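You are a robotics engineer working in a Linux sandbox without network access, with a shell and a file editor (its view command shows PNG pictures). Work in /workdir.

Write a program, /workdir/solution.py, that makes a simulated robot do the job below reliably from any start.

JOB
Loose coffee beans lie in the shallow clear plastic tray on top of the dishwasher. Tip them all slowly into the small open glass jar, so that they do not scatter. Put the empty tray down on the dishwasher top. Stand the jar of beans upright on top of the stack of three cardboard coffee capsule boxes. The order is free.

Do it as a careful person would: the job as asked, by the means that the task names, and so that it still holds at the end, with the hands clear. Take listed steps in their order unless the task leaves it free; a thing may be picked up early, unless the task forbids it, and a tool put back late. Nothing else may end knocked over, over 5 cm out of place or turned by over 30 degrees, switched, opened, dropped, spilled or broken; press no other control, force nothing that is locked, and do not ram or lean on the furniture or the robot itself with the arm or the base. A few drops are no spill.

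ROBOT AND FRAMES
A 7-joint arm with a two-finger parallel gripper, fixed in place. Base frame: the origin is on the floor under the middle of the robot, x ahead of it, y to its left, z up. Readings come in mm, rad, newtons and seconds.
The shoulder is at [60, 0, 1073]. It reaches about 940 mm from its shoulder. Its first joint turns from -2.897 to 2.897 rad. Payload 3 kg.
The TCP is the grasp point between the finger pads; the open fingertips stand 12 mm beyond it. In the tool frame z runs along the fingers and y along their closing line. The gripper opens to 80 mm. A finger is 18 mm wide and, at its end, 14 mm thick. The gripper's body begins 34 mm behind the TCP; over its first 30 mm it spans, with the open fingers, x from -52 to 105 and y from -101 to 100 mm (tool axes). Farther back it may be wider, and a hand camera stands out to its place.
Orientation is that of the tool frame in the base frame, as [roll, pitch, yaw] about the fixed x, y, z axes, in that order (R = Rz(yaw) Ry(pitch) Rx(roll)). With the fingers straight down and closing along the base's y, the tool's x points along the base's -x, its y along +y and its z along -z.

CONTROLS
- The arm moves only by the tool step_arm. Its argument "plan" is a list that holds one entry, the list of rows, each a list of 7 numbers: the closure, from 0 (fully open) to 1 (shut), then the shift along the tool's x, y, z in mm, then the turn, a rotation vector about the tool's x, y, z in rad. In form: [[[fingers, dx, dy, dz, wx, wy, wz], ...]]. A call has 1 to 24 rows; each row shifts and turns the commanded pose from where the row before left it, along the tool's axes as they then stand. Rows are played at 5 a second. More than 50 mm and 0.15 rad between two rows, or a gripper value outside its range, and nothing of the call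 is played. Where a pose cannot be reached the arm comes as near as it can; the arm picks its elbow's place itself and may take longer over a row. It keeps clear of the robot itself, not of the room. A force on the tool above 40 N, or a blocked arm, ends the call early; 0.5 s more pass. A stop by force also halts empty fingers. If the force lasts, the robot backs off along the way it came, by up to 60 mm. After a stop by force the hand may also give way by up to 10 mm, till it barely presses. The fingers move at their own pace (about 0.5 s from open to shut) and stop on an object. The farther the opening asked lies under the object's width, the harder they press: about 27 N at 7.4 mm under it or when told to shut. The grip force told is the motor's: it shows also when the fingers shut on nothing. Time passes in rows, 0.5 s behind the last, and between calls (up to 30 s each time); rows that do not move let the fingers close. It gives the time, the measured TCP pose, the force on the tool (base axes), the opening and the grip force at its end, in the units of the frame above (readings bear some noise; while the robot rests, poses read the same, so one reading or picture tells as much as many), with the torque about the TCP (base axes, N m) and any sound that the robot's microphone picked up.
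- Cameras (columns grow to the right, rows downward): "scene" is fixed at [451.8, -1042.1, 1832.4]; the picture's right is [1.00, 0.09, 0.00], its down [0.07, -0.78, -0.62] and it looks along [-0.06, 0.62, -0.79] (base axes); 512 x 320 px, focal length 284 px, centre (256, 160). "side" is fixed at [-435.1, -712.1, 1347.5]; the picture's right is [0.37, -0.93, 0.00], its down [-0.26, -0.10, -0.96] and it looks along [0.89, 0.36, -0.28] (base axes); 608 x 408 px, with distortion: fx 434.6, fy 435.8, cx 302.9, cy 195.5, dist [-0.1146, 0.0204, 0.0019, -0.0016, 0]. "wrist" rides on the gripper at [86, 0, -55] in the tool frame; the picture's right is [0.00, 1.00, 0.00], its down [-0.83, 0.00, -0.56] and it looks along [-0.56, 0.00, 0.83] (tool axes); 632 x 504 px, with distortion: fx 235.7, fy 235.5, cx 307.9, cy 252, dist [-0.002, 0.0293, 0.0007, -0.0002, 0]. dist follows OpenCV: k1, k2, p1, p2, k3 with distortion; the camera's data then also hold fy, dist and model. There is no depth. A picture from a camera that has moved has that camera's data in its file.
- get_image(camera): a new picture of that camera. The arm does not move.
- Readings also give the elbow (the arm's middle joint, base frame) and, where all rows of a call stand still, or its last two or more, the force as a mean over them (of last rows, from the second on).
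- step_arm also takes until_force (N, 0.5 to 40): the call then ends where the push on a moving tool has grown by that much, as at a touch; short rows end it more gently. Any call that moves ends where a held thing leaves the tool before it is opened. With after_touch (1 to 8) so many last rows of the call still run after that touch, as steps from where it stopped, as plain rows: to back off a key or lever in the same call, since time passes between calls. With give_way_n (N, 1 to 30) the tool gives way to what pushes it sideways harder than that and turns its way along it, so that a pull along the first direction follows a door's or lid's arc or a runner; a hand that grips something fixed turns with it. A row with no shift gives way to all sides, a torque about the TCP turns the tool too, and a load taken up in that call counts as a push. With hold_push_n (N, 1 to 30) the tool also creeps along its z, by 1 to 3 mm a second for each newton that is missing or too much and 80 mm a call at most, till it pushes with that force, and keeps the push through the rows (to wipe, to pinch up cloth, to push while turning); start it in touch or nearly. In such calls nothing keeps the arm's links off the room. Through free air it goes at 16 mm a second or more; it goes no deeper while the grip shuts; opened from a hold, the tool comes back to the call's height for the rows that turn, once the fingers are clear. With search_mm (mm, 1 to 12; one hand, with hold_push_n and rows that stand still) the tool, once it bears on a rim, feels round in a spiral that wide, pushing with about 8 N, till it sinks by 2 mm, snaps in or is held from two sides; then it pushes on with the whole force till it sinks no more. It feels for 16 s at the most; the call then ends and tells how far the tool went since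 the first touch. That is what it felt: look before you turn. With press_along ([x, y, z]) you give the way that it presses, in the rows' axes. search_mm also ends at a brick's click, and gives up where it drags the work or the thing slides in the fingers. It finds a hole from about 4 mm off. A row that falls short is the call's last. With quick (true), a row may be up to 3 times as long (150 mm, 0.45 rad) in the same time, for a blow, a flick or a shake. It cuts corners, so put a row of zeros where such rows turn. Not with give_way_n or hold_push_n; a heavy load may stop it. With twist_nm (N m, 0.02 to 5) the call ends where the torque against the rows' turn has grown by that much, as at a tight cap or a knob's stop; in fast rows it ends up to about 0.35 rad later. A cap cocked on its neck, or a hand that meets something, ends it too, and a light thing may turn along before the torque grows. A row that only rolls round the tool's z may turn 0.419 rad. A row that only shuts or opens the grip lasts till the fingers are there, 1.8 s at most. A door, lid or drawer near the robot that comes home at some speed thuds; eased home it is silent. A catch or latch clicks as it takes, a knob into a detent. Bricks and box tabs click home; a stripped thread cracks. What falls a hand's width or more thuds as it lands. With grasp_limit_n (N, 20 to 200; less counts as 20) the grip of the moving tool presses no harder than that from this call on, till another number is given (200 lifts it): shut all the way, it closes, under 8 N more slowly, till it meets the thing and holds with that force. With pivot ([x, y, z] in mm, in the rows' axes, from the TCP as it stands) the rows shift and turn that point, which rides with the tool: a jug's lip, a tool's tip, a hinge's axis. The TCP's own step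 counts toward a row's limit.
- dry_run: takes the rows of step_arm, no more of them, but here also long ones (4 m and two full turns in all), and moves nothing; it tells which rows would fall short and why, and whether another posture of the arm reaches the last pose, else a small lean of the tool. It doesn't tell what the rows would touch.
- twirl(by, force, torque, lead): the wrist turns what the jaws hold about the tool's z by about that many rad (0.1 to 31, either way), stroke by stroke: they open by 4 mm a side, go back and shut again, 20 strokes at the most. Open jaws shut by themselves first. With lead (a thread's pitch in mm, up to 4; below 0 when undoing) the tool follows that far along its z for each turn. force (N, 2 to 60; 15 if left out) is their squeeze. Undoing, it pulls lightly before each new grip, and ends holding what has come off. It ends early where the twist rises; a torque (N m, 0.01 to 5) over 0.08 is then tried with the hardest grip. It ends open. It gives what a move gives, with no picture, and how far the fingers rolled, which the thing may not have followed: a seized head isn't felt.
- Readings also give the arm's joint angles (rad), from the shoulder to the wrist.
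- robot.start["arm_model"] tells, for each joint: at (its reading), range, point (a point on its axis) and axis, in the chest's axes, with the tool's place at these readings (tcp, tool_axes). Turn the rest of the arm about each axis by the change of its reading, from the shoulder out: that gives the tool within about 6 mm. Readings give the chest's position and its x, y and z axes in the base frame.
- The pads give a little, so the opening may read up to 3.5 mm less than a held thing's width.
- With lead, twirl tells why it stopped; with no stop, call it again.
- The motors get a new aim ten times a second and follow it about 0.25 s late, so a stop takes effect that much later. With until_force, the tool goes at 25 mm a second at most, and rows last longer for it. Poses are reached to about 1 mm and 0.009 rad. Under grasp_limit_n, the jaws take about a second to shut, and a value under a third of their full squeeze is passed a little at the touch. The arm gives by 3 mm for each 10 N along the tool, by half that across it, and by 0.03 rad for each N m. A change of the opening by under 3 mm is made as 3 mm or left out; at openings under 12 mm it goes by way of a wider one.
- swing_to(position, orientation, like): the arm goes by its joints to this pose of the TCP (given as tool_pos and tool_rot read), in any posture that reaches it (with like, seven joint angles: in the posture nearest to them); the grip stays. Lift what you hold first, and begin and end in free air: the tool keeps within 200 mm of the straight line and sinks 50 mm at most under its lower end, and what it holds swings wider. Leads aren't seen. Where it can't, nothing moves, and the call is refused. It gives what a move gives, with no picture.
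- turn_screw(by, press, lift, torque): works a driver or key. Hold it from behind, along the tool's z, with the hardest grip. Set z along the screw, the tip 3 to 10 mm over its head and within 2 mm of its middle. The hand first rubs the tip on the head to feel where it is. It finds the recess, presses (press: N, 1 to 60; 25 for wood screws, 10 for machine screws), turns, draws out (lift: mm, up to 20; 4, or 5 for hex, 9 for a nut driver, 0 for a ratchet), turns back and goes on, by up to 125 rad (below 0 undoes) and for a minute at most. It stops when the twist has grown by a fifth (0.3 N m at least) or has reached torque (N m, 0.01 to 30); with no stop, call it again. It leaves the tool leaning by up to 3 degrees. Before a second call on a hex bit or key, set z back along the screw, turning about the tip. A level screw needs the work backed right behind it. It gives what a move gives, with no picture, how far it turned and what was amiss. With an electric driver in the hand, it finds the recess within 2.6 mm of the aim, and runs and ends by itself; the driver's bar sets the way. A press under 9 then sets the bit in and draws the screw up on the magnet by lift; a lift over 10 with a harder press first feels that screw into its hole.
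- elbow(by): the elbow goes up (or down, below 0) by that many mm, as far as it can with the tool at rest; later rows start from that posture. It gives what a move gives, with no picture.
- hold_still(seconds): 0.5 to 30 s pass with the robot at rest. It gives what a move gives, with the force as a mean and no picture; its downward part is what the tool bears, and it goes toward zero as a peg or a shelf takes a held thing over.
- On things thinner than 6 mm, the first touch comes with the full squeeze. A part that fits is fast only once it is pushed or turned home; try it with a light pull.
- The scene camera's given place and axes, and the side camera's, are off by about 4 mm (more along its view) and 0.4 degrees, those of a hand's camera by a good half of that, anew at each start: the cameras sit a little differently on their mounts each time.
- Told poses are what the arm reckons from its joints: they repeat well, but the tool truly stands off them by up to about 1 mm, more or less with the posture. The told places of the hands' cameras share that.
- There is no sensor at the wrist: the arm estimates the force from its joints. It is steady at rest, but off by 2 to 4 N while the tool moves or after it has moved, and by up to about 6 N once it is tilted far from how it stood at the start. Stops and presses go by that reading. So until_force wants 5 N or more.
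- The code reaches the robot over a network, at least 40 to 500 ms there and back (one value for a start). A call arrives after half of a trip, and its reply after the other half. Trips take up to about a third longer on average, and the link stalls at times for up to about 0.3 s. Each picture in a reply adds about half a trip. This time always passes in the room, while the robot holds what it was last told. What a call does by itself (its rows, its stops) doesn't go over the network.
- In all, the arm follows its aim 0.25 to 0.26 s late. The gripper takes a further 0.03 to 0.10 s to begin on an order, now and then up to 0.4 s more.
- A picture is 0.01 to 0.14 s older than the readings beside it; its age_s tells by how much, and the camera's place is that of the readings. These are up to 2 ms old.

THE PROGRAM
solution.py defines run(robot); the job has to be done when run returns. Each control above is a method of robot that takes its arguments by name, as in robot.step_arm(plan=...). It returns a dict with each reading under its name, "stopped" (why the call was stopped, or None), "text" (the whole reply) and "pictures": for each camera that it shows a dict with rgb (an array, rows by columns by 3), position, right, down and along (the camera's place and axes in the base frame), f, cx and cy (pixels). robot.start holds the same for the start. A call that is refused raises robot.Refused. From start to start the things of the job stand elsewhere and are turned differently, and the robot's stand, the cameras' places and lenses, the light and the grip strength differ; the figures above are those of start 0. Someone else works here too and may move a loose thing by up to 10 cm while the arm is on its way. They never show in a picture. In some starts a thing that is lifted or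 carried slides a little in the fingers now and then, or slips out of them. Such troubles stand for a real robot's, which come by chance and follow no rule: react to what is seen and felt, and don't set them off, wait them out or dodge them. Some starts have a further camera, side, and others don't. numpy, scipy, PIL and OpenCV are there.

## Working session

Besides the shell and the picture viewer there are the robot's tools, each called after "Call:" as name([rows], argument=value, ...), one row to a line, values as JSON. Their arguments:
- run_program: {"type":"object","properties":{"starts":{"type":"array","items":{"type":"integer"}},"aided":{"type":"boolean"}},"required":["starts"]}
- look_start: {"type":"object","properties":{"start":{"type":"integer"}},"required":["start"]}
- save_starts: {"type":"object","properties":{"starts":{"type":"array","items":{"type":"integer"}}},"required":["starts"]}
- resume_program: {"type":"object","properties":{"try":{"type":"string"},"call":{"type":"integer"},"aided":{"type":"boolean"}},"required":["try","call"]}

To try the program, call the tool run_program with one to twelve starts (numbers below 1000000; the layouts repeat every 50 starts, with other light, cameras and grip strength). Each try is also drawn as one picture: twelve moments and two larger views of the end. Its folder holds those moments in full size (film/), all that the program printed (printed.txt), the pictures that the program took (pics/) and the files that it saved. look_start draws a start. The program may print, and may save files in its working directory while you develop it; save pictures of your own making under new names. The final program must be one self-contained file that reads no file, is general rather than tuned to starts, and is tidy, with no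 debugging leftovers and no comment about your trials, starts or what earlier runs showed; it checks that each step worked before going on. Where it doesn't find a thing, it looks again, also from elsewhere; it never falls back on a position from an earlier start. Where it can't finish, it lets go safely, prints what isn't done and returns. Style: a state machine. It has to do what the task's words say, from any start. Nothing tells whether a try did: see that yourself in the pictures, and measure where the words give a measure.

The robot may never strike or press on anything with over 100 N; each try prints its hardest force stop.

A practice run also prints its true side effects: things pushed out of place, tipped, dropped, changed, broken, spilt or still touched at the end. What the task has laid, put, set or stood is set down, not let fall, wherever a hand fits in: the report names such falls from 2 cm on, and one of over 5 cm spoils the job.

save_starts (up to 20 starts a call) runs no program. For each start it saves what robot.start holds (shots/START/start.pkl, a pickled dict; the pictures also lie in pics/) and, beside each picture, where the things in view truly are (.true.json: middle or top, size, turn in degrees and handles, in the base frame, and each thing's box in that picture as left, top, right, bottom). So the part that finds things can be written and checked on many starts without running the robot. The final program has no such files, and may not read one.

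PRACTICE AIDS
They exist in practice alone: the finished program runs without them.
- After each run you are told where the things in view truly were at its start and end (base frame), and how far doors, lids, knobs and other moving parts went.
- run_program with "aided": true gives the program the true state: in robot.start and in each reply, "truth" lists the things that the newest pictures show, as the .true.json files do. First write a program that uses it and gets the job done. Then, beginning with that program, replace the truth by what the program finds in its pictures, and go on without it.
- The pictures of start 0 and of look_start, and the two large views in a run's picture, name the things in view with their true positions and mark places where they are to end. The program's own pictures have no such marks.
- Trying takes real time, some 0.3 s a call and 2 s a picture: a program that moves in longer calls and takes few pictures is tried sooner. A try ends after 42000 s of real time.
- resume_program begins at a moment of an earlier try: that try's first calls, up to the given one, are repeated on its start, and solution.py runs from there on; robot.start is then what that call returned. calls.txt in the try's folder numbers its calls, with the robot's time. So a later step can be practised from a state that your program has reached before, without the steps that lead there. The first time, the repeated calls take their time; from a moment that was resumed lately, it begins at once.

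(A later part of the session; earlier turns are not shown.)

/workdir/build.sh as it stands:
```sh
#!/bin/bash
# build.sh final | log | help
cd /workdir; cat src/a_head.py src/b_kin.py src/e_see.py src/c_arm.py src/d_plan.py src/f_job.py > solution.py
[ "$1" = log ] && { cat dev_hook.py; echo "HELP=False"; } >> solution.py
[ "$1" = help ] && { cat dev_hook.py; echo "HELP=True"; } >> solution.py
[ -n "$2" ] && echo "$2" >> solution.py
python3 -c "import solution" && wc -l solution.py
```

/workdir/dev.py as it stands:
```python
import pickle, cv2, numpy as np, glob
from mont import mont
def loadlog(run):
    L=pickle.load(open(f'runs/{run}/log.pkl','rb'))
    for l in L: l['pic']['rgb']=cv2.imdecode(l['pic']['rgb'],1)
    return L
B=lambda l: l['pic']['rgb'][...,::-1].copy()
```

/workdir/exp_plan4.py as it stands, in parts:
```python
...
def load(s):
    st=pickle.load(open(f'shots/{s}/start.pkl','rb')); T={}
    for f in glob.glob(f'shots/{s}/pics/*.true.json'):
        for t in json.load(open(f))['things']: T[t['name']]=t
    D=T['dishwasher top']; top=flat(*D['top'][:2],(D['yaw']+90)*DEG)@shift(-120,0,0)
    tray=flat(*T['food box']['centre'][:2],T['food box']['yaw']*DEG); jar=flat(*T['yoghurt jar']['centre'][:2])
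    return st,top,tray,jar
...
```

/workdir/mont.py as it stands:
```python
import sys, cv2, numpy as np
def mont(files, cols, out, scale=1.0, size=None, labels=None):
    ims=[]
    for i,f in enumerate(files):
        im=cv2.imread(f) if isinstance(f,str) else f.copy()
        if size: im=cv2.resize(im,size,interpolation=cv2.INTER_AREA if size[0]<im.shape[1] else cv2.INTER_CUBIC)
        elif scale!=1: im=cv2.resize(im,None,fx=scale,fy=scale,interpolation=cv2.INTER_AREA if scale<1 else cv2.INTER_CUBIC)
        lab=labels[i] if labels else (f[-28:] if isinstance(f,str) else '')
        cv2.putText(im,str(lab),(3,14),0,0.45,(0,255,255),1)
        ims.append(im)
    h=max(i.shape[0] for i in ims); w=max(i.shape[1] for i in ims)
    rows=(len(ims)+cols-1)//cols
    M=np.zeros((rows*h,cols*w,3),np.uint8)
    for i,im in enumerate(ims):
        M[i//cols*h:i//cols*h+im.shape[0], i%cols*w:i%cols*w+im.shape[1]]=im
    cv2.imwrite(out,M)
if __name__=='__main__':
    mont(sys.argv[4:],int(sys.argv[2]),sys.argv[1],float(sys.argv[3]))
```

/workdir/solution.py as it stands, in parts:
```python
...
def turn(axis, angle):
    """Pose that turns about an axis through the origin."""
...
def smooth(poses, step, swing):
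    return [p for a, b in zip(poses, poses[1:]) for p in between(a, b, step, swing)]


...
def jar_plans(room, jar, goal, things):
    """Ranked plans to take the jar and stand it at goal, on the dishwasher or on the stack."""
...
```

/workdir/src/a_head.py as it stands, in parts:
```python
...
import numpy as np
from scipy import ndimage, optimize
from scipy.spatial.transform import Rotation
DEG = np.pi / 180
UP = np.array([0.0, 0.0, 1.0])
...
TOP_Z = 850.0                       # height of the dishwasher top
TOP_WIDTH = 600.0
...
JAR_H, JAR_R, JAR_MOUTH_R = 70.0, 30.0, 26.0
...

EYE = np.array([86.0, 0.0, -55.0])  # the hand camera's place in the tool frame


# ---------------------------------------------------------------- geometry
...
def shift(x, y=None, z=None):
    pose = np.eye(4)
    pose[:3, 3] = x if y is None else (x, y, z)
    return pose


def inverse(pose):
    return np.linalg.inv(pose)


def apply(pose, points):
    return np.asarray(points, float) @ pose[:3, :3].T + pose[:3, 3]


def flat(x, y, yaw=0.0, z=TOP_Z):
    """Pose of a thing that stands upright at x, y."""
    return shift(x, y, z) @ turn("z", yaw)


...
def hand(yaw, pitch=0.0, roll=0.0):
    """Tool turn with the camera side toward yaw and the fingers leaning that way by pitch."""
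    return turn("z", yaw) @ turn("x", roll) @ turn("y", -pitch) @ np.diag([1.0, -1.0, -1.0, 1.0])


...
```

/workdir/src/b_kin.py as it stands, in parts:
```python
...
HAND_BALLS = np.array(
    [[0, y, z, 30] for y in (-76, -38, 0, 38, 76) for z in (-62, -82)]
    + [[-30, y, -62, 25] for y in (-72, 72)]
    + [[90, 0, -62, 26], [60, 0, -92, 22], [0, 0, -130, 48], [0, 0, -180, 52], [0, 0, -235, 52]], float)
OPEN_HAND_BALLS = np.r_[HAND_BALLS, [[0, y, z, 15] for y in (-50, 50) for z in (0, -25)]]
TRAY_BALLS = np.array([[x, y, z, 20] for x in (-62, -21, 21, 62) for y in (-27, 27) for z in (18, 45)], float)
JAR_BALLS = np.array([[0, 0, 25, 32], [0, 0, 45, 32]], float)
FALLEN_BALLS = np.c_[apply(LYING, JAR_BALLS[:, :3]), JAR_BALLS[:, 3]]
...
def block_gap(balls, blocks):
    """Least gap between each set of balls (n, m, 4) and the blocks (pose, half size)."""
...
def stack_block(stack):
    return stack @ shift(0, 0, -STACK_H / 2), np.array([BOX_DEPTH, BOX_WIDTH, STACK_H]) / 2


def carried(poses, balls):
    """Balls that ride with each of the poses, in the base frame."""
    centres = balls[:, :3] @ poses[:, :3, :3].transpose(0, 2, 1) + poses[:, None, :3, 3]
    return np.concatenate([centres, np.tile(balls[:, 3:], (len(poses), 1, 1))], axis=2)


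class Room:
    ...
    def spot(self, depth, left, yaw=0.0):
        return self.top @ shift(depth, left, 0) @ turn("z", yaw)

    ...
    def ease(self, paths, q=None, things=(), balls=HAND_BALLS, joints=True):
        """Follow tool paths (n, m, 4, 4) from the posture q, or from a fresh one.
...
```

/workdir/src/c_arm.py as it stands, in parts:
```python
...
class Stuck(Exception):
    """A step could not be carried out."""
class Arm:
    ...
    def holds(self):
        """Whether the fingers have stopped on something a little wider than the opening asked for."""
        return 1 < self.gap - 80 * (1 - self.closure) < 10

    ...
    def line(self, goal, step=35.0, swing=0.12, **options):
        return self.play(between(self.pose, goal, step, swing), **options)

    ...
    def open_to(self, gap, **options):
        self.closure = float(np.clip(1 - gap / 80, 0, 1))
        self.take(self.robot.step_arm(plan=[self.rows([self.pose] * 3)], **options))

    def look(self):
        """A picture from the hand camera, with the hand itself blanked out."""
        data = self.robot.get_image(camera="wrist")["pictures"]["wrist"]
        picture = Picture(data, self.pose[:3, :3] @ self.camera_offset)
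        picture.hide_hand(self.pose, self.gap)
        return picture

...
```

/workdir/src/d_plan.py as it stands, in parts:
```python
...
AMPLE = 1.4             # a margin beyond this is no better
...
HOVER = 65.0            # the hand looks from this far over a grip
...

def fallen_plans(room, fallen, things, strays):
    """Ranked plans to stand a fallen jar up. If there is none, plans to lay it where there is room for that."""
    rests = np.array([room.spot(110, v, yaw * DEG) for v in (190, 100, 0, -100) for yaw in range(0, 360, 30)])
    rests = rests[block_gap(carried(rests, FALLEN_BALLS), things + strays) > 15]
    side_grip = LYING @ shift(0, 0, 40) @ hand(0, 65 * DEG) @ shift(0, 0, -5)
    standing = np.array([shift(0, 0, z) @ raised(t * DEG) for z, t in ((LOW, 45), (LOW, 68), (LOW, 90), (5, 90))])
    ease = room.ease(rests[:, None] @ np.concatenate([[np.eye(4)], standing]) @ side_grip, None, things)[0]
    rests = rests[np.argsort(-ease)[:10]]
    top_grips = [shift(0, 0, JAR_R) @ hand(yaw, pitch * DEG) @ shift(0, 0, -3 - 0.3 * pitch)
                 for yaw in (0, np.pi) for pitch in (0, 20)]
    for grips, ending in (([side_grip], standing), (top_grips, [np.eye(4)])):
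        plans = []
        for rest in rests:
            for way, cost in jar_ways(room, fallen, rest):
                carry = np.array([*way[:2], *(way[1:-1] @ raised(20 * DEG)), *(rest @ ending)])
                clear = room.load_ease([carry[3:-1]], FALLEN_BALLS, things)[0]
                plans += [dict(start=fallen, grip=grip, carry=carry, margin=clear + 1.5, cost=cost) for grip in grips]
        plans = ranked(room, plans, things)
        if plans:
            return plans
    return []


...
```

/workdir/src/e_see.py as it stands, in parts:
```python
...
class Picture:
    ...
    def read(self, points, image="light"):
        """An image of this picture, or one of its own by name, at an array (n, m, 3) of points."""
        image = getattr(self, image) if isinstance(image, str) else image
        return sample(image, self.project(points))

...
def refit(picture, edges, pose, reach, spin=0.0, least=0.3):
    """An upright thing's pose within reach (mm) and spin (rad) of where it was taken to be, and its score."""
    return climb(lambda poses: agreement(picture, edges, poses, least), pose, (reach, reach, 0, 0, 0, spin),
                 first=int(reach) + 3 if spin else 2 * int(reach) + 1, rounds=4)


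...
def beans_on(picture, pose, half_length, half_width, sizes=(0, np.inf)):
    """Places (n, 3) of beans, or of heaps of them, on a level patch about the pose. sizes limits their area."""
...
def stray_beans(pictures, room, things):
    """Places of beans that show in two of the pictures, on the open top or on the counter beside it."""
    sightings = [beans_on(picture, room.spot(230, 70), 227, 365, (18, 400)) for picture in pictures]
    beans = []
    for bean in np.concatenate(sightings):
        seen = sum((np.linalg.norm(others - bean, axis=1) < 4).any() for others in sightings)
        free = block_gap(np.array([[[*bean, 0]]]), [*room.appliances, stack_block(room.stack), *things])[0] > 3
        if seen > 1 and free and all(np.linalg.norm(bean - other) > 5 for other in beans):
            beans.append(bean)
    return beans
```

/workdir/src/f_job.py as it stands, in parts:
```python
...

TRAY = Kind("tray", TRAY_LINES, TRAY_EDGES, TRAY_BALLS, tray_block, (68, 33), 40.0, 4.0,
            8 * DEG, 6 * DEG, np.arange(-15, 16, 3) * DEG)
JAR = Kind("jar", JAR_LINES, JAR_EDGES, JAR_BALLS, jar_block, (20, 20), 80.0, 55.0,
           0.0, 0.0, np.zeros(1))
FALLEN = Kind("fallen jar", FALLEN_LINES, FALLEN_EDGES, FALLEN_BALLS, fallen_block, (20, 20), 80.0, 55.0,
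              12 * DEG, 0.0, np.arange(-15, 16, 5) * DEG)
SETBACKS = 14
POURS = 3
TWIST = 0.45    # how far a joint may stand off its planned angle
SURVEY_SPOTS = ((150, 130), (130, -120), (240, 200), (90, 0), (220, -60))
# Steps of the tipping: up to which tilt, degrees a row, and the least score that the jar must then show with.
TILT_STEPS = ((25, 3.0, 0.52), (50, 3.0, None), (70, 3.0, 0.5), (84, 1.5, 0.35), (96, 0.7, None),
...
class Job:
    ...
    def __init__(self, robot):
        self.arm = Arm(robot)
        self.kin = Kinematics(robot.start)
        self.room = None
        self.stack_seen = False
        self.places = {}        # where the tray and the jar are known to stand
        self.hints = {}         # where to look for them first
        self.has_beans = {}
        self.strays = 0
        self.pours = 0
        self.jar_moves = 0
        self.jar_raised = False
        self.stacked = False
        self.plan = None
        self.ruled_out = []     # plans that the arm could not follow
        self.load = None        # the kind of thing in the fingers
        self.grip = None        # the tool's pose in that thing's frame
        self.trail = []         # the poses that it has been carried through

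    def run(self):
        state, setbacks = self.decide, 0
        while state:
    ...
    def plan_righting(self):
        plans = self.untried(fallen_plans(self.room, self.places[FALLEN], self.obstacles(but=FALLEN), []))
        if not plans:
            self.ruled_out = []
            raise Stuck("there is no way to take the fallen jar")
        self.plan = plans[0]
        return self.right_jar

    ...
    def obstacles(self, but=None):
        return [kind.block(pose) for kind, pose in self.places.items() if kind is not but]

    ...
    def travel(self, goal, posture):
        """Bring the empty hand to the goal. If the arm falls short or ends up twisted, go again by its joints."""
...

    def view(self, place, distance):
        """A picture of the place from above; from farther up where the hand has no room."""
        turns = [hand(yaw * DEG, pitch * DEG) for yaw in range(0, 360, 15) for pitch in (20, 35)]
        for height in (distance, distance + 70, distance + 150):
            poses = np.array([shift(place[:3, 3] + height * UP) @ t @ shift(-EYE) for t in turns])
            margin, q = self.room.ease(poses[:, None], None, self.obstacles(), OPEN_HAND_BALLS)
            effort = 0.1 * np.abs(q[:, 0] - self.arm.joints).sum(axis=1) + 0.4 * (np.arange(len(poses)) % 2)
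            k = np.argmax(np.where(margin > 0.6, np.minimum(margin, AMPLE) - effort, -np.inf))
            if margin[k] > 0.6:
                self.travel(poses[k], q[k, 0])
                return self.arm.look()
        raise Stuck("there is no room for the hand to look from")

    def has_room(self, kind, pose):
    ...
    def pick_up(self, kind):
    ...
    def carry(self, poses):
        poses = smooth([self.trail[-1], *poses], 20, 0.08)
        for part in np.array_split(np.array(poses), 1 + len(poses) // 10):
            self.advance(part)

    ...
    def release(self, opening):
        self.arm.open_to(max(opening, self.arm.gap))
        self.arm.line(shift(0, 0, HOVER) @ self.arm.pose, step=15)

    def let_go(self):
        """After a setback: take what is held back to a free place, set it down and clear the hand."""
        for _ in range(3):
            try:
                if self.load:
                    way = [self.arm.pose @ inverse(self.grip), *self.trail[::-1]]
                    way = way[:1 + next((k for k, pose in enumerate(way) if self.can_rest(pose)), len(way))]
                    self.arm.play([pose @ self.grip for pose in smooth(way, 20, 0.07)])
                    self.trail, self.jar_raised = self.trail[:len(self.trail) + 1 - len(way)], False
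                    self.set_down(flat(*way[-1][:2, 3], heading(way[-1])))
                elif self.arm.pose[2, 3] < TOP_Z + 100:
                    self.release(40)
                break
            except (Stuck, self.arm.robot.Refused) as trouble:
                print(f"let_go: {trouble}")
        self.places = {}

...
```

```bash
cd /workdir && sed -i 's/(68, 33), 40.0, 4.0,/(68, 33), 40.0, 2.0,/' src/f_job.py && sed -i 's/return 1 < self.gap - 80/return 1.2 < self.gap - 80/' src/c_arm.py && python3 - <<'E'
from lib import *
ims=[]
for run in ('019_start62','018_start62','022_start62'):
    L=loadlog(run)
    V=[l for l in L if l['cam']=='wrist' and l['name'].endswith('view') and l['truth'] and l['truth']['yoghurt jar']['tilt']>60]
    print(run,[(l['call'],l['name'][-22:],round(l['reply']['tool_pos'][2])) for l in V][:12])
    for l in V[:2] if run!='022_start62' else V[-2:]: ims.append(l['pic']['rgb'][...,::-1])
cv2.imwrite('v/a.png',np.vstack([np.hstack(ims[0::2]),np.hstack(ims[1::2])]))
E
```

```text
019_start62 [(2, 'survey/confirm/view', 1009), (4, 'survey/view', 1139), (6, 'survey/view', 1138), (8, 'survey/confirm/view', 1007), (10, 'survey/view', 1140), (12, 'survey/view', 1138), (14, 'survey/view', 1138), (16, 'find_fallen_jar/view', 1139), (18, 'find_fallen_jar/view', 1138), (20, 'find_fallen_jar/view', 1140), (22, 'find_fallen_jar/view', 1008), (24, 'survey/confirm/view', 1010)]
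018_start62 [(103, 'survey/confirm/view', 1009), (105, 'survey/confirm/view', 1008), (107, 'survey/view', 1139), (109, 'survey/view', 1139), (111, 'survey/confirm/view', 1009), (113, 'survey/view', 1139), (115, 'survey/confirm/view', 1008), (117, 'survey/confirm/view', 1009), (119, 'survey/view', 1139), (121, 'survey/confirm/view', 1009), (123, 'survey/confirm/view', 1009), (125, 'survey/view', 1140)]
022_start62 [(24, 'survey/confirm/view', 1010), (26, 'survey/confirm/view', 1008), (28, 'survey/view', 1140), (30, 'survey/view', 1139), (32, 'survey/confirm/view', 1010), (34, 'survey/view', 1139), (36, 'survey/confirm/view', 1008), (38, 'survey/confirm/view', 1009), (40, 'survey/view', 1139), (42, 'survey/confirm/view', 1009), (44, 'survey/confirm/view', 1009), (46, 'survey/view', 1139)]
```

View /workdir/v/a.png

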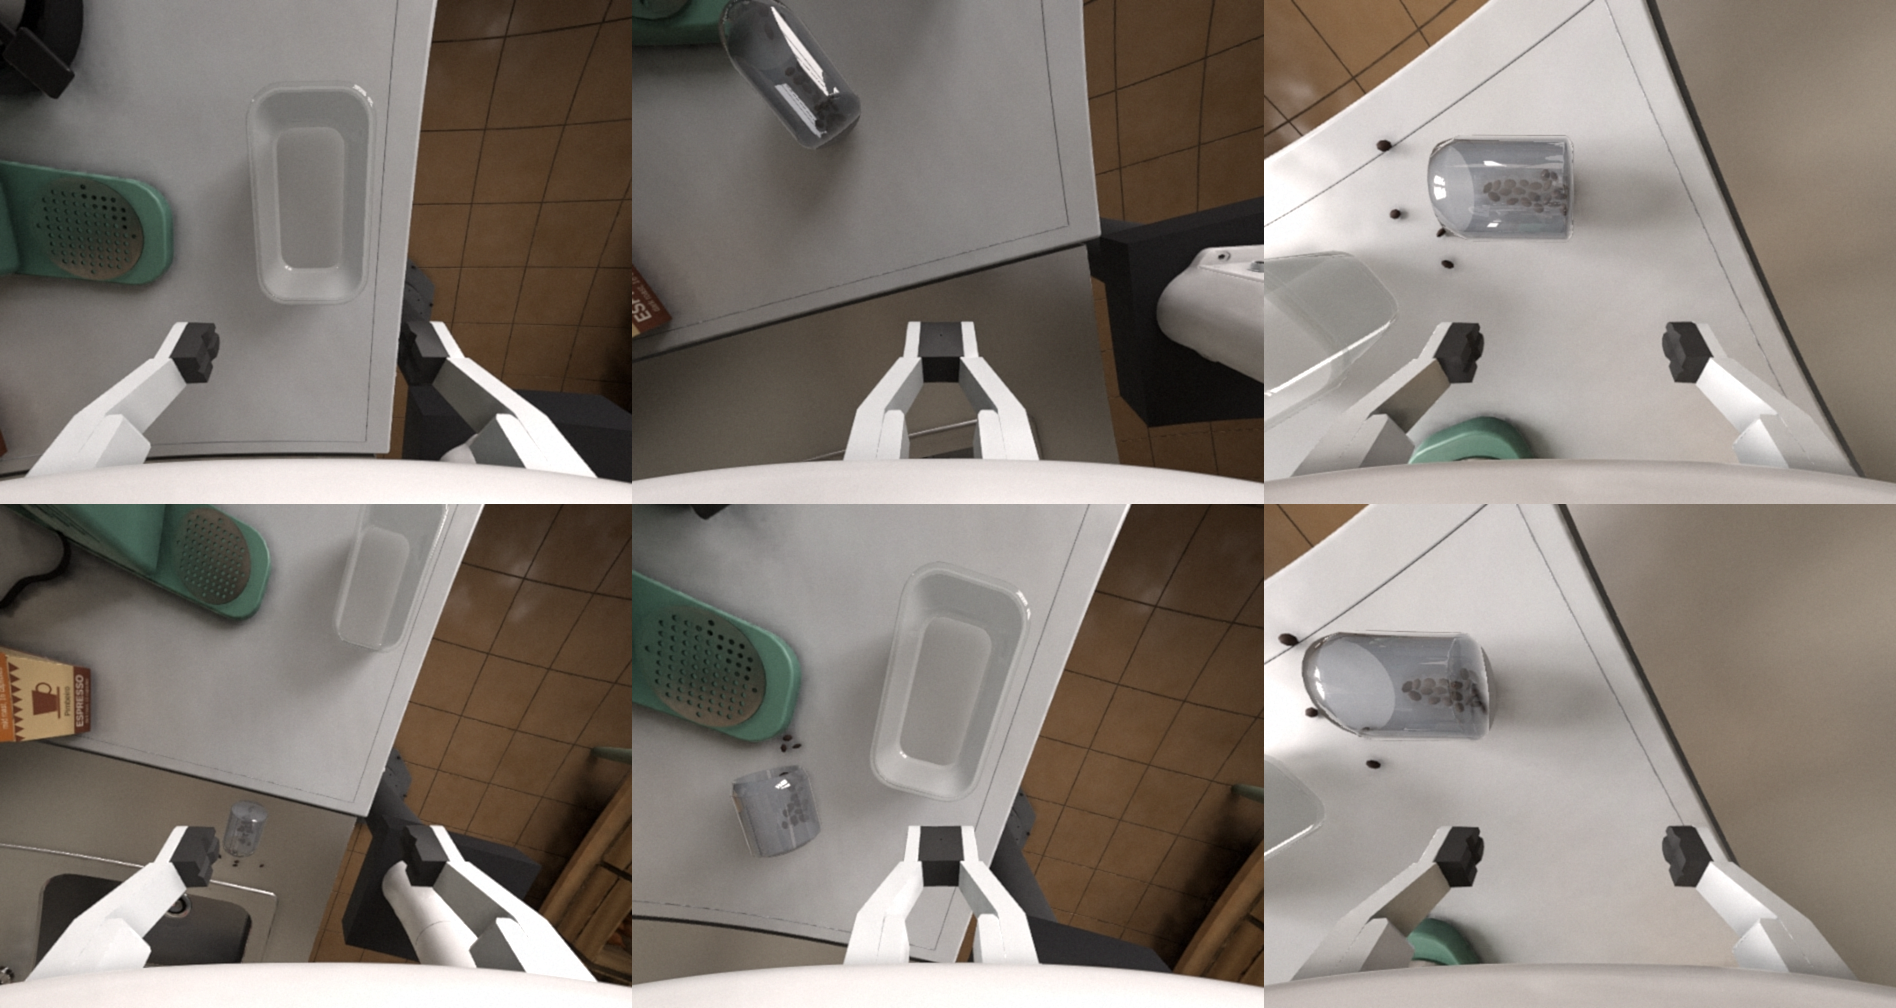

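```bash
cd /workdir && python3 - <<'E'
def sub(p,a,b):
    s=open(p).read(); assert s.count(a)==1,(p,a,s.count(a)); open(p,'w').write(s.replace(a,b))
J='src/f_job.py'
sub(J,'''POURS = 3
''','''POURS = 3
SWEEPS = 4
''')
sub(J,'''# Steps of the tipping''','''SWEEP_SPOTS = ((320, 220), (200, 230), (90, 300), (90, 140), (130, 0), (110, -150))
# Steps of the tipping''')
sub(J,'''        self.strays = 0
        self.pours = 0
''','''        self.strays = []        # beans seen outside the tray and the jar
        self.pours = 0
        self.sweeps = 0
''')
sub(J,'''fallen_plans(self.room, self.places[FALLEN], self.obstacles(but=FALLEN), [])''','''fallen_plans(self.room, self.places[FALLEN], self.obstacles(but=FALLEN))''')
sub(J,'''        self.jar_raised = False
        for offset in ((-150, 0, 0), (-110, 60, 0)):
            picture = self.view(self.room.stack @ shift(offset), 260)
            jar, score = refit(picture, JAR.edges, self.room.stack, 36)
            if score > 0.5:
                self.stacked = True
                return None
        self.stack_seen = False
        raise Stuck("the jar does not stand on the stack")
''','''        self.places = dict(self.hints)
        for offset in ((-150, 0, 0), (-110, 60, 0)):
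            picture = self.view(self.room.stack @ shift(offset), 260)
            self.places[JAR], score = refit(picture, JAR.edges, self.room.stack, 36)
            if score > 0.5:
                self.stacked = True
                return self.find_strays
        self.stacked = self.jar_raised = self.stack_seen = False
        raise Stuck("the jar does not stand on the stack")

    def find_strays(self):
        self.sweeps += 1
        pictures = [self.view(self.room.spot(*spot), 260) for spot in SWEEP_SPOTS]
        self.strays = stray_beans(pictures, self.room, self.obstacles())
        return self.fetch_stray if self.strays and self.sweeps < SWEEPS else None

    def fetch_stray(self):
        if self.pinch_bean(self.strays[-1]):
            self.drop_bean()
        self.strays.pop()
        return self.fetch_stray if self.strays else self.inspect
''')
sub(J,'''    def view(self, place, distance):
        """A picture of the place from above; from farther up where the hand has no room."""
        turns = [hand(yaw * DEG, pitch * DEG) for yaw in range(0, 360, 15) for pitch in (20, 35)]
        for height in (distance, distance + 70, distance + 150):
            poses = np.array([shift(place[:3, 3] + height * UP) @ t @ shift(-EYE) for t in turns])
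            margin, q = self.room.ease(poses[:, None], None, self.obstacles(), OPEN_HAND_BALLS)
            effort = 0.1 * np.abs(q[:, 0] - self.arm.joints).sum(axis=1) + 0.4 * (np.arange(len(poses)) % 2)
            k = np.argmax(np.where(margin > 0.6, np.minimum(margin, AMPLE) - effort, -np.inf))
            if margin[k] > 0.6:
                self.travel(poses[k], q[k, 0])
                return self.arm.look()
        raise Stuck("there is no room for the hand to look from")
''','''    def approach(self, place, point, pitches, rise=0.0, balls=OPEN_HAND_BALLS):
        """Travel to rise over the handiest pose that has this point of the tool at the place, and give that pose.

        Gives None where the hand has no room.
        """
        yaws, pitches = (grid.ravel() * DEG for grid in np.meshgrid(np.arange(0, 360, 15), pitches))
        poses = np.array([shift(place) @ hand(yaw, pitch) @ shift(-point) for yaw, pitch in zip(yaws, pitches)])
        paths = np.stack([shift(0, 0, height) @ poses for height in sorted({rise, 0.0}, reverse=True)], axis=1)
        margin, q = self.room.ease(paths, None, self.obstacles(), balls)
        effort = 0.1 * np.abs(q[:, 0] - self.arm.joints).sum(axis=1) + 1.5 * pitches
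        k = np.argmax(np.where(margin > 0.6, np.minimum(margin, AMPLE) - effort, -np.inf))
        if margin[k] <= 0.6:
            return None
        self.travel(paths[k, 0], q[k, 0])
        return poses[k]

    def view(self, place, distance):
        """A picture of the place from above; from farther up where the hand has no room."""
        for height in (distance, distance + 70, distance + 150):
            if self.approach(place[:3, 3] + height * UP, EYE, (20, 35)) is not None:
                return self.arm.look()
        raise Stuck("there is no room for the hand to look from")
''')
sub(J,'''    def let_go(self):''','''    def pinch_bean(self, bean):
        """Take a bean off the top with the fingertips. True if it is held."""
        arm = self.arm
        arm.closure = 0.75
        pose = self.approach(np.r_[bean[:2], TOP_Z], TIPS, (0,), HOVER, PINCH_BALLS)
        beans = [] if pose is None else beans_on(arm.look(), flat(*bean[:2]), 12, 12)
        if len(beans) == 0:
            return False
        pose[:2, 3] = min(beans, key=lambda other: np.linalg.norm(other - bean))[:2]
        if arm.line(shift(0, 0, 12) @ pose, step=13, until_force=12):
            arm.line(shift(0, 0, -3) @ pose, step=1.5, until_force=6)
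            arm.line(shift(0, 0, 0.7) @ arm.pose)
            arm.open_to(0)
        arm.line(shift(0, 0, HOVER) @ pose, step=15)
        return arm.holds()

    def drop_bean(self):
        """Let the held bean go just over the jar's mouth."""
        arm, jar = self.arm, self.places[JAR]
        pose = self.approach(jar[:3, 3] + (JAR_H + 7) * UP, TIPS, (0, 15, 30), HOVER / 2, PINCH_BALLS)
        seen, score = refit(arm.look(), JAR.edges, jar, 10)
        if pose is None or score < 0.45:
            raise Stuck("the bean cannot be brought to the jar")
        arm.line(shift(seen[:3, 3] - jar[:3, 3]) @ pose, step=8)
        self.release(20)

    def let_go(self):''')
sub('src/a_head.py','''EYE = np.array([86.0, 0.0, -55.0])  # the hand camera's place in the tool frame
''','''EYE = np.array([86.0, 0.0, -55.0])  # the hand camera's place in the tool frame
TIPS = np.array([0.0, 0.0, 12.0])   # and the fingertips'
''')
sub('src/a_head.py','from scipy import ndimage, optimize','from scipy import ndimage')
sub('src/b_kin.py','''TRAY_BALLS = ''','''PINCH_BALLS = np.r_[HAND_BALLS, [[0, y, -9, 5] for y in (-24, -12, 12, 24)]]
TRAY_BALLS = ''')
sub('src/d_plan.py','def fallen_plans(room, fallen, things, strays):','def fallen_plans(room, fallen, things):')
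sub('src/d_plan.py','''    rests = rests[block_gap(carried(rests, FALLEN_BALLS), things + strays) > 15]
''','''    spill = fallen @ shift(JAR_H, 0, 0), np.array([35, 35, 30])
    rests = rests[block_gap(carried(rests, FALLEN_BALLS), [*things, spill]) > 15]
''')
sub('src/e_see.py','''        free = block_gap(np.array([[[*bean, 0]]]), [*room.appliances, stack_block(room.stack), *things])[0] > 3
        if seen > 1 and free and all(np.linalg.norm(bean - other) > 5 for other in beans):
''','''        free = block_gap(np.array([[[*bean, 0]]]), [*room.appliances, stack_block(room.stack), *things])[0] > 3
        depth, left, _ = apply(inverse(room.top), bean)
        plain = left < TOP_WIDTH / 2 - 6 or (left > TOP_WIDTH / 2 + 14 and depth > 35)
        if seen > 1 and free and plain and all(np.linalg.norm(bean - other) > 5 for other in beans):
''')
E
grep -n "optimize" src/*.py; ./build.sh log "SETBACKS=8"; python3 t_stray.py '01[347]*' '023*' R022_start62 R019_start62 R018_start62 2>&1 | tail -30
```

```text
1552 solution.py
017_start62 11 4 [[357, -289]] 0.8s
R022_start62 24 4 [[32, 119], [69, 93], [97, 114], [118, 103]] 0.8s
R022_start62 115 4 [[30, 117], [68, 91], [95, 111], [117, 100]] 0.7s
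R022_start62 197 4 [[30, 117], [68, 91], [95, 111], [117, 100]] 0.7s
22 runs
```

```bash
cd /workdir && python3 - <<'E'
def sub(p,a,b):
    s=open(p).read(); assert s.count(a)==1,(p,a,s.count(a)); open(p,'w').write(s.replace(a,b))
sub('src/f_job.py','self.places = dict(self.hints)','self.places = {kind: self.hints[kind] for kind in (TRAY, JAR)}')
sub('src/e_see.py','room.spot(230, 70), 227, 365','room.spot(230, 78), 227, 357')
E
cat > topple2.sh <<'X'
# whole try in which the jar is laid over once before stacking
./build.sh log "SETBACKS=8"
cat >> solution.py <<'Y'
_Job=Job
class Job(_Job):
    toppled=False
    def plan_stacking(s):
        if s.toppled: return _Job.plan_stacking(s)
        a=s.arm; rng=np.random.default_rng(int(abs(a.pose[:3,3].sum())*10))
        for _ in range(10):
            P=jar_plans(s.room,s.places[JAR],s.room.spot(rng.uniform(110,190),rng.uniform(130,210)),s.obstacles(but=JAR))
            if P: break
        s.plan=P[0]; s.pick_up(JAR); s.carry(s.plan['carry'][1:-1])
        P=a.pose; opts=[]
        for spin in rng.permutation(np.arange(-120,121,20))*DEG:
            for sg in (1,-1):
                Q=shift(P[:3,3])@turn('z',spin)@shift(-P[:3,3])@P; R=shift(0,0,5)@Q@turn('y',sg*62*DEG)
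                path=smooth([P,Q,R,shift(0,0,100)@R],30,0.12)
                if s.room.ease([path],a.joints,s.obstacles())[0][0]>0.45: opts.append((Q,R))
        Q,R=opts[0]; a.line(Q); a.line(R); a.open_to(80); a.line(shift(0,0,100)@a.pose)
        s.load=None; s.places={}; s.toppled=True; print(' toppled at call',SPY.n)
        return s.decide
    def find_strays(s):
        r=_Job.find_strays(s); print(' strays',SPY.n,np.round(apply(inverse(s.room.top),np.reshape(s.strays,(-1,3)))[:,:2]).astype(int).tolist()); return r
    def pinch_bean(s,b):
        r=_Job.pinch_bean(s,b); print(' pinch',SPY.n,r,s.arm.gap); return r
Y
X
chmod +x topple2.sh; ./topple2.sh
```

```text
1552 solution.py
```

Call:
run_program(starts=[78,79,80], aided=true)

```text
start 78: the program ran to its end; ended at 613 s after 287 calls; force stops 0; side effects: none; picture: runs/024_start78/film.png
truly, at the start (base frame, mm): food box middle [299.0, -599.0, 880.0], turned -62.0 degrees; yoghurt jar middle [304.0, -440.0, 885.0], turned 65.0 degrees; dishwasher top top [335.0, -540.0, 850.0], turned -90.0 degrees; sealed box of medium roast capsules middle [738.0, -317.0, 1072.0], turned -90.0 degrees
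truly, at the end (base frame, mm): food box middle [349.0, -641.0, 880.0], turned -120.0 degrees; yoghurt jar middle [719.0, -316.0, 1152.0], turned 59.0 degrees; dishwasher top top [335.0, -540.0, 850.0], turned -90.0 degrees; sealed box of medium roast capsules middle [738.0, -317.0, 1072.0], turned -90.0 degrees; kettle switch middle [502.0, -657.0, 888.0], turned to 0.0 degrees (shut 0.0, open 14.0); capsule lid middle [550.0, -542.0, 1099.0], turned to -0.0 degrees (shut 0.0, open 85.0); kettle lid middle [573.0, -736.0, 1074.0], turned to -0.0 degrees (shut 0.0, open 82.0); glass kettle middle [551.0, -711.0, 973.0], turned 132.0 degrees; coffee machine middle [619.0, -551.0, 973.0], turned -97.0 degrees; kettle base middle [575.0, -738.0, 861.0], turned 132.0 degrees; dishwasher start button middle [213.0, -368.0, 792.0], slid to -0.0 (shut 0.0, open 3.0); dishwasher programme dial middle [206.0, -318.0, 790.0], turned to 0.0 degrees (shut 0.0, open 120.0); water tank lid middle [734.0, -565.0, 1093.0], turned -90.0 degrees; coffee machine water tank middle [734.0, -565.0, 977.0], turned -90.0 degrees
truly, parts that move: capsule lid turns from 0 (shut) to 85 (open) degrees: -0 at the start, -0 to -0 on the way, -0 at the end; coffee machine power button slides from 0 (shut) to 3 (open) mm: -0 at the start, -0 to -0 on the way, -0 at the end; coffee machine espresso button slides from 0 (shut) to 3 (open) mm: -0 at the start, -0 to -0 on the way, -0 at the end; coffee machine lungo button slides from 0 (shut) to 3 (open) mm: -0 at the start, -0 to -0 on the way, -0 at the end; kettle lid turns from 0 (shut) to 82 (open) degrees: -0 at the start, -0 to -0 on the way, -0 at the end; kettle switch turns from 0 (shut) to 14 (open) degrees: 0 at the start, 0 to 0 on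 the way, 0 at the end; dishwasher start button slides from 0 (shut) to 3 (open) mm: -0 at the start, -0 to -0 on the way, -0 at the end; dishwasher programme dial turns from 0 (shut) to 120 (open) degrees: 0 at the start, 0 to 0 on the way, 0 at the end
 ?held 48 pour25/advance/check_grip 0.59 5.0 [ 0.59  0.49 11.15]
 ?held 50 pour50/advance/check_grip 0.58 5.1 [0.58 0.47 8.55]
 ?held 52 pour70/advance/check_grip 0.44 5.4 [0.44 0.39 5.26]
 ?held 54 pour84/advance/check_grip 0.41 5.6 [ 0.41  0.3  10.36]
 ?held 56 pour96/advance/check_grip 0.35 5.3 [0.35 0.29 9.3 ]
 ?held 60 pour110/advance/check_grip 0.29 5.7 [ 0.29  0.26 21.62]
 ?held 62 pour116/advance/check_grip 0.33 5.7 [ 0.33  0.25 30.12]
 toppled at call 102
 fallen 134 find_fallen_jar 0.76 [ 0. -1.] 91
 fallen 143 right_jar/pick_up 0.58 [-1. -1.] 91
 fallen 145 right_jar/pick_up 0.61 [-0. -1.] 91
 fallen 148 right_jar/pick_up 0.64 [-3. -2.] 91
 strays 206 [[86, 97], [134, 105], [164, 53]]
 pinch 206 False 80.0
 pinch 213 False 0.0
 pinch 220 False 0.0
 strays 234 [[94, 85], [114, 87], [164, 52]]
 pinch 234 False 0.0
 pinch 241 False 0.0
 pinch 243 False 20.1
 strays 265 [[163, 52], [201, -1], [37, 6]]
 pinch 273 False 0.0
 pinch 273 False 0.0
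 pinch 273 False 0.0
 strays 287 [[164, 53], [201, -1]]
not done: the beans are not all in the jar

start 79: the program ran to its end; ended at 383 s after 219 calls; force stops 0; side effects: none; picture: runs/024_start79/film.png
truly, at the start (base frame, mm): food box middle [286.0, -561.0, 880.0], turned 67.0 degrees; yoghurt jar middle [310.0, -376.0, 885.0], turned -144.0 degrees; dishwasher top top [335.0, -540.0, 850.0], turned -90.0 degrees; sealed box of medium roast capsules middle [738.0, -317.0, 1072.0], turned -90.0 degrees; coffee machine plug middle [845.0, -299.0, 1121.0], turned -90.0 degrees; capsule lid middle [550.0, -542.0, 1099.0], turned to -0.0 degrees (shut 0.0, open 85.0); sealed box of mild roast capsules middle [738.0, -319.0, 983.0], turned -89.0 degrees
truly, at the end (base frame, mm): food box middle [344.0, -638.0, 880.0], turned 59.0 degrees; yoghurt jar middle [718.0, -317.0, 1152.0], turned -66.0 degrees; dishwasher top top [335.0, -540.0, 850.0], turned -90.0 degrees; sealed box of medium roast capsules middle [738.0, -318.0, 1072.0], turned -90.0 degrees; kettle switch middle [502.0, -657.0, 888.0], turned to 0.0 degrees (shut 0.0, open 14.0); capsule lid middle [550.0, -542.0, 1099.0], turned to -0.0 degrees (shut 0.0, open 85.0); kettle lid middle [573.0, -736.0, 1074.0], turned to -0.0 degrees (shut 0.0, open 82.0); glass kettle middle [551.0, -711.0, 973.0], turned 132.0 degrees; coffee machine middle [619.0, -551.0, 973.0], turned -97.0 degrees; kettle base middle [575.0, -738.0, 861.0], turned 132.0 degrees; dishwasher programme dial middle [206.0, -318.0, 790.0], turned to 0.0 degrees (shut 0.0, open 120.0); water tank lid middle [734.0, -565.0, 1093.0], turned -90.0 degrees; coffee machine water tank middle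 [734.0, -565.0, 977.0], turned -90.0 degrees
truly, parts that move: capsule lid turns from 0 (shut) to 85 (open) degrees: -0 at the start, -0 to -0 on the way, -0 at the end; coffee machine power button slides from 0 (shut) to 3 (open) mm: -0 at the start, -0 to -0 on the way, -0 at the end; coffee machine espresso button slides from 0 (shut) to 3 (open) mm: -0 at the start, -0 to -0 on the way, -0 at the end; coffee machine lungo button slides from 0 (shut) to 3 (open) mm: -0 at the start, -0 to -0 on the way, -0 at the end; kettle lid turns from 0 (shut) to 82 (open) degrees: -0 at the start, -0 to -0 on the way, -0 at the end; kettle switch turns from 0 (shut) to 14 (open) degrees: 0 at the start, 0 to 0 on the way, 0 at the end; dishwasher programme dial turns from 0 (shut) to 120 (open) degrees: 0 at the start, 0 to 0 on the way, 0 at the end; dishwasher door turns from 0 (shut) to 88 (open) degrees: 0 at the start, 0 to 0 on the way, 0 at the end
 ? 19 fetch_tray/pick_up True 0.54 1.3
 ? 21 fetch_tray/pick_up True 0.55 1.6
 ? 24 fetch_tray/pick_up True 0.55 1.2
 ? 37 pour25 True 0.59 0.9
 ? 67 put_tray_down/set_down True 0.56 1.3
 toppled at call 97
 fallen 125 find_fallen_jar 0.72 [-1. -2.] 91
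 fallen 133 right_jar/pick_up 0.67 [-2. -1.] 91
 fallen 135 right_jar/pick_up 0.67 [-2. -1.] 91
 fallen 138 right_jar/pick_up 0.45 [-3. -2.] 91
 strays 198 [[52, 172]]
 pinch 205 False 0.0
 strays 219 []

start 80: the program ran to its end; ended at 498 s after 298 calls; force stops 0; side effects: none; picture: runs/024_start80/film.png
truly, at the start (base frame, mm): food box middle [287.0, -648.0, 880.0], turned 18.0 degrees; yoghurt jar middle [250.0, -344.0, 885.0], turned 138.0 degrees; dishwasher top top [335.0, -490.0, 850.0], turned -90.0 degrees; sealed box of medium roast capsules middle [738.0, -267.0, 1072.0], turned -90.0 degrees
truly, at the end (base frame, mm): food box middle [349.0, -587.0, 880.0], turned 60.0 degrees; yoghurt jar middle [720.0, -267.0, 1152.0], turned -26.0 degrees; dishwasher top top [335.0, -490.0, 850.0], turned -90.0 degrees; sealed box of medium roast capsules middle [738.0, -267.0, 1072.0], turned -90.0 degrees; kettle switch middle [502.0, -607.0, 888.0], turned to 0.0 degrees (shut 0.0, open 14.0); capsule lid middle [550.0, -492.0, 1099.0], turned to -0.0 degrees (shut 0.0, open 85.0); kettle lid middle [573.0, -686.0, 1074.0], turned to -0.0 degrees (shut 0.0, open 82.0); glass kettle middle [551.0, -661.0, 973.0], turned 132.0 degrees; coffee machine middle [619.0, -501.0, 973.0], turned -97.0 degrees; kettle base middle [575.0, -688.0, 861.0], turned 132.0 degrees; dishwasher start button middle [213.0, -318.0, 792.0], slid to -0.0 (shut 0.0, open 3.0); dishwasher programme dial middle [206.0, -268.0, 790.0], turned to 0.0 degrees (shut 0.0, open 120.0); water tank lid middle [734.0, -515.0, 1093.0], turned -90.0 degrees; dishwasher power button middle [213.0, -218.0, 792.0], slid to -0.0 (shut 0.0, open 3.0)
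truly, parts that move: capsule lid turns from 0 (shut) to 85 (open) degrees: -0 at the start, -0 to -0 on the way, -0 at the end; coffee machine power button slides from 0 (shut) to 3 (open) mm: -0 at the start, -0 to -0 on the way, -0 at the end; coffee machine espresso button slides from 0 (shut) to 3 (open) mm: -0 at the start, -0 to -0 on the way, -0 at the end; coffee machine lungo button slides from 0 (shut) to 3 (open) mm: -0 at the start, -0 to -0 on the way, -0 at the end; kettle lid turns from 0 (shut) to 82 (open) degrees: -0 at the start, -0 to -0 on the way, -0 at the end; kettle switch turns from 0 (shut) to 14 (open) degrees: 0 at the start, 0 to 0 on the way, 0 at the end; dishwasher start button slides from 0 (shut) to 3 (open) mm: -0 at the start, -0 to -0 on the way, -0 at the end; dishwasher programme dial turns from 0 (shut) to 120 (open) degrees: 0 at the start, 0 to 0 on the way, 0 at the end
 stop 29 fetch_tray/carry/advance stopped in row 5: the held thing left the tool; the commande
fetch_tray: the tray slipped out of the fingers
 ? 48 fetch_tray/pick_up True 0.80 4.5
 ?held 51 fetch_tray/pick_up/advance/check_grip 0.53 14.6 [ 0.29  0.53 24.57]
fetch_tray: the tray slid in the fingers
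 ?held 53 let_go/set_down/check_grip 0.56 8.7 [ 0.56  0.35 30.68]
 ? 67 fetch_tray/pick_up True 0.77 4.9
 toppled at call 137
 ? 147 survey/confirm False 0.45 9.2
 ? 151 survey/confirm False 0.46 9.5
 ? 155 survey/confirm False 0.46 9.7
 ? 163 survey/confirm False 0.47 6.8
 fallen 173 find_fallen_jar 0.92 [-1.  1.] 91
 fallen 182 right_jar/pick_up 0.78 [-0. -1.] 91
 fallen 184 right_jar/pick_up 0.78 [-0. -0.] 91
 fallen 187 right_jar/pick_up 0.68 [-1. -1.] 91
 fallen 199 right_jar/set_down 0.82 [-1. -0.] 91
 fallen 201 right_jar/pick_up 0.85 [-2. -1.] 91
 fallen 203 right_jar/pick_up 0.86 [-2. -1.] 91
 fallen 206 right_jar/pick_up 0.64 [-0. -2.] 91
 strays 273 [[188, 247]]
 pinch 280 False 0.0
 strays 298 []
```

```bash
cd /workdir && python3 - <<'E'
from lib import *
ims=[]
for run,a,b in (('024_start79',198,208),('024_start80',273,283),('024_start78',206,222)):
    N=pickle.load(open(f'runs/{run}/notes.pkl','rb'))
    for n,k,tag,r in N:
        if a<n<=b and k=='step_arm' and 'pinch' in tag: print(run[-2:],n,tag[-22:],r['tool_pos'],r['finger_gap'],r['grip_force'],r['contact_force'],(r['stopped'] or '')[:30],r.get('sound'))
    L=loadlog(run)
    V=[l for l in L if l['cam']=='wrist' and a<l['call']<=b+2]
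    for l in V[:2]: ims.append(cv2.resize(l['pic']['rgb'][170:410,188:428,::-1],None,fx=2,fy=2))
cv2.imwrite('v/a.png',np.vstack([np.hstack(ims[0::2]),np.hstack(ims[1::2])]))
E
```

```text
79 199 h_bean/approach/travel [263.5, -367.0, 928.2] 19.7 0.0 [1.4, -2.0, -1.2]  None
79 201 fetch_stray/pinch_bean [267.8, -365.2, 874.1] 19.7 0.0 [0.5, -1.6, -0.2]  None
79 202 fetch_stray/pinch_bean [266.8, -365.4, 862.3] 19.7 0.0 [1.8, 0.1, 0.1] stopped in row 10: the force o None
79 203 fetch_stray/pinch_bean [266.9, -365.4, 862.3] 19.7 0.0 [1.8, 0.1, 0.1]  None
79 204 fetch_stray/pinch_bean [266.7, -365.6, 863.2] 0.0 15.5 [1.5, -0.2, -0.2]  None
79 205 fetch_stray/pinch_bean [267.0, -365.2, 927.1] 0.0 15.2 [1.3, 0.3, -0.9]  None
80 274 h_bean/approach/travel [401.2, -242.7, 926.5] 20.2 0.1 [-1.4, 0.4, -1.1]  None
80 276 fetch_stray/pinch_bean [403.3, -243.7, 874.4] 20.2 0.0 [-1.5, 0.5, -2.4]  None
80 277 fetch_stray/pinch_bean [403.0, -244.4, 862.5] 20.2 0.0 [-0.3, 0.4, -1.7] stopped in row 11: the force o None
80 278 fetch_stray/pinch_bean [403.0, -244.4, 862.5] 20.2 0.1 [-0.4, 0.3, -1.6]  None
80 279 fetch_stray/pinch_bean [403.1, -244.3, 863.2] 0.0 22.2 [-0.5, 1.1, -2.4]  None
80 280 fetch_stray/pinch_bean [403.8, -244.0, 926.8] 0.0 22.6 [0.1, 0.5, -2.8]  None
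78 207 h_bean/approach/travel [349.5, -432.3, 927.0] 19.8 0.1 [0.4, -0.9, -0.2]  None
78 209 fetch_stray/pinch_bean [350.9, -432.7, 873.4] 19.8 0.0 [0.4, 0.4, 1.2]  None
78 210 fetch_stray/pinch_bean [350.4, -433.2, 862.3] 19.8 0.0 [-0.2, 1.5, 5.1]  None
78 211 fetch_stray/pinch_bean [350.4, -433.2, 862.3] 19.8 0.0 [-0.1, 1.6, 4.8]  None
78 212 fetch_stray/pinch_bean [350.9, -432.9, 862.3] 0.0 20.2 [1.7, 1.2, 2.2]  None
78 213 fetch_stray/pinch_bean [350.2, -433.4, 925.0] 0.0 20.9 [0.6, 0.0, -0.8]  None
78 214 h_bean/approach/travel [302.1, -440.3, 927.3] 20.1 0.0 [0.9, 0.9, -1.1]  None
78 216 fetch_stray/pinch_bean [303.1, -439.3, 874.4] 20.1 0.1 [0.8, -0.8, 1.0]  None
78 217 fetch_stray/pinch_bean [303.6, -440.2, 862.3] 20.1 0.1 [-0.2, -0.5, 0.5] stopped in row 11: the force o None
78 218 fetch_stray/pinch_bean [303.6, -440.2, 862.3] 20.1 0.0 [-0.3, -0.6, 0.6]  None
78 219 fetch_stray/pinch_bean [303.6, -440.1, 863.3] 0.0 20.0 [-0.2, -1.0, -0.2]  None
78 220 fetch_stray/pinch_bean [302.7, -438.6, 926.0] 0.0 20.4 [-0.5, 0.2, -1.2]  None
```

View /workdir/v/a.png

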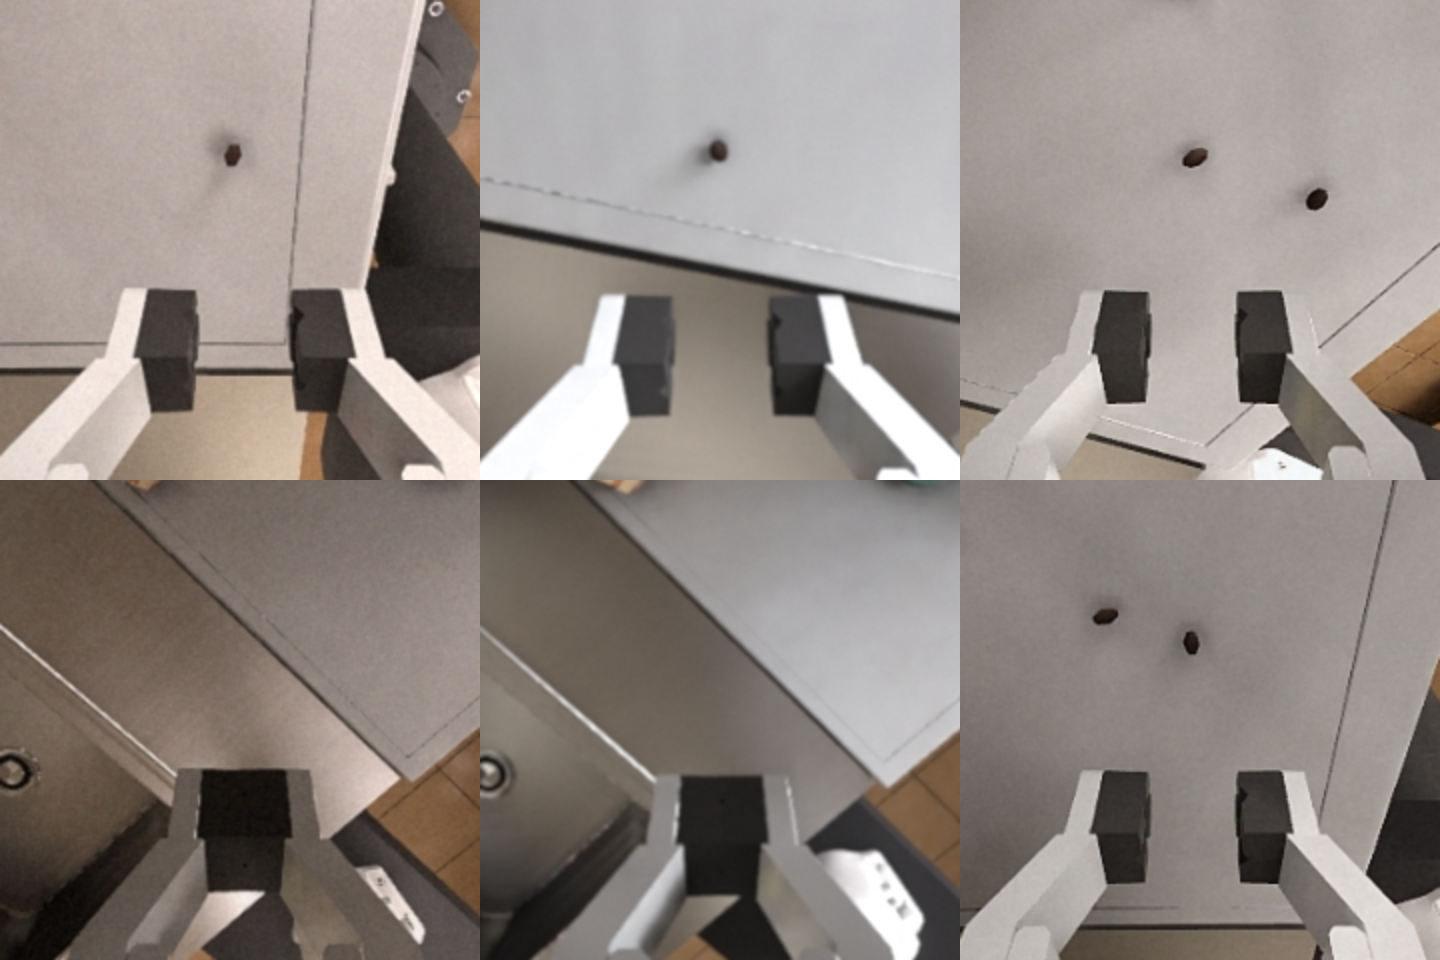

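```bash
cd /workdir && python3 mkresume.py 024_start78 208 "s.hints[JAR]=s.places[JAR]" && cat >> solution.py <<'X'
    def run(s):
        a=s.arm; a.closure=0.75; home=a.pose.copy(); home[2,3]=TOP_Z+12+HOVER
        for aim,lift,opt in ((6,0.7,{}),(5,0.3,{}),(4,0.7,{}),(3,0.7,{}),(0,0.7,dict(grasp_limit_n=20)),(0,0.2,dict(grasp_limit_n=20))):
            c=flat(*home[:2,3]); B=beans_on(a.look(),c,60,60,(18,400))
            if not len(B): print('none'); break
            b=min(B,key=lambda o:np.linalg.norm(o-c[:3,3])); P=home.copy(); P[:3,3]=[b[0],b[1],TOP_Z+12]
            a.line(shift(0,0,12)@P,step=13); a.line(shift(0,0,-3)@P,step=1.5,until_force=6); a.line(shift(0,0,lift)@a.pose); a.look()
            a.open_to(aim,**opt); g=a.gap,a.reply['grip_force']; a.look(); a.line(shift(0,0,25)@P,step=8); a.look()
            print(aim,lift,opt,np.round(b[:2]),g,a.gap,a.reply['grip_force'],SPY.n)
            a.line(shift(0,0,2)@P,step=8); a.open_to(20); a.line(home,step=15)
X
```

```text
1552 solution.py
```

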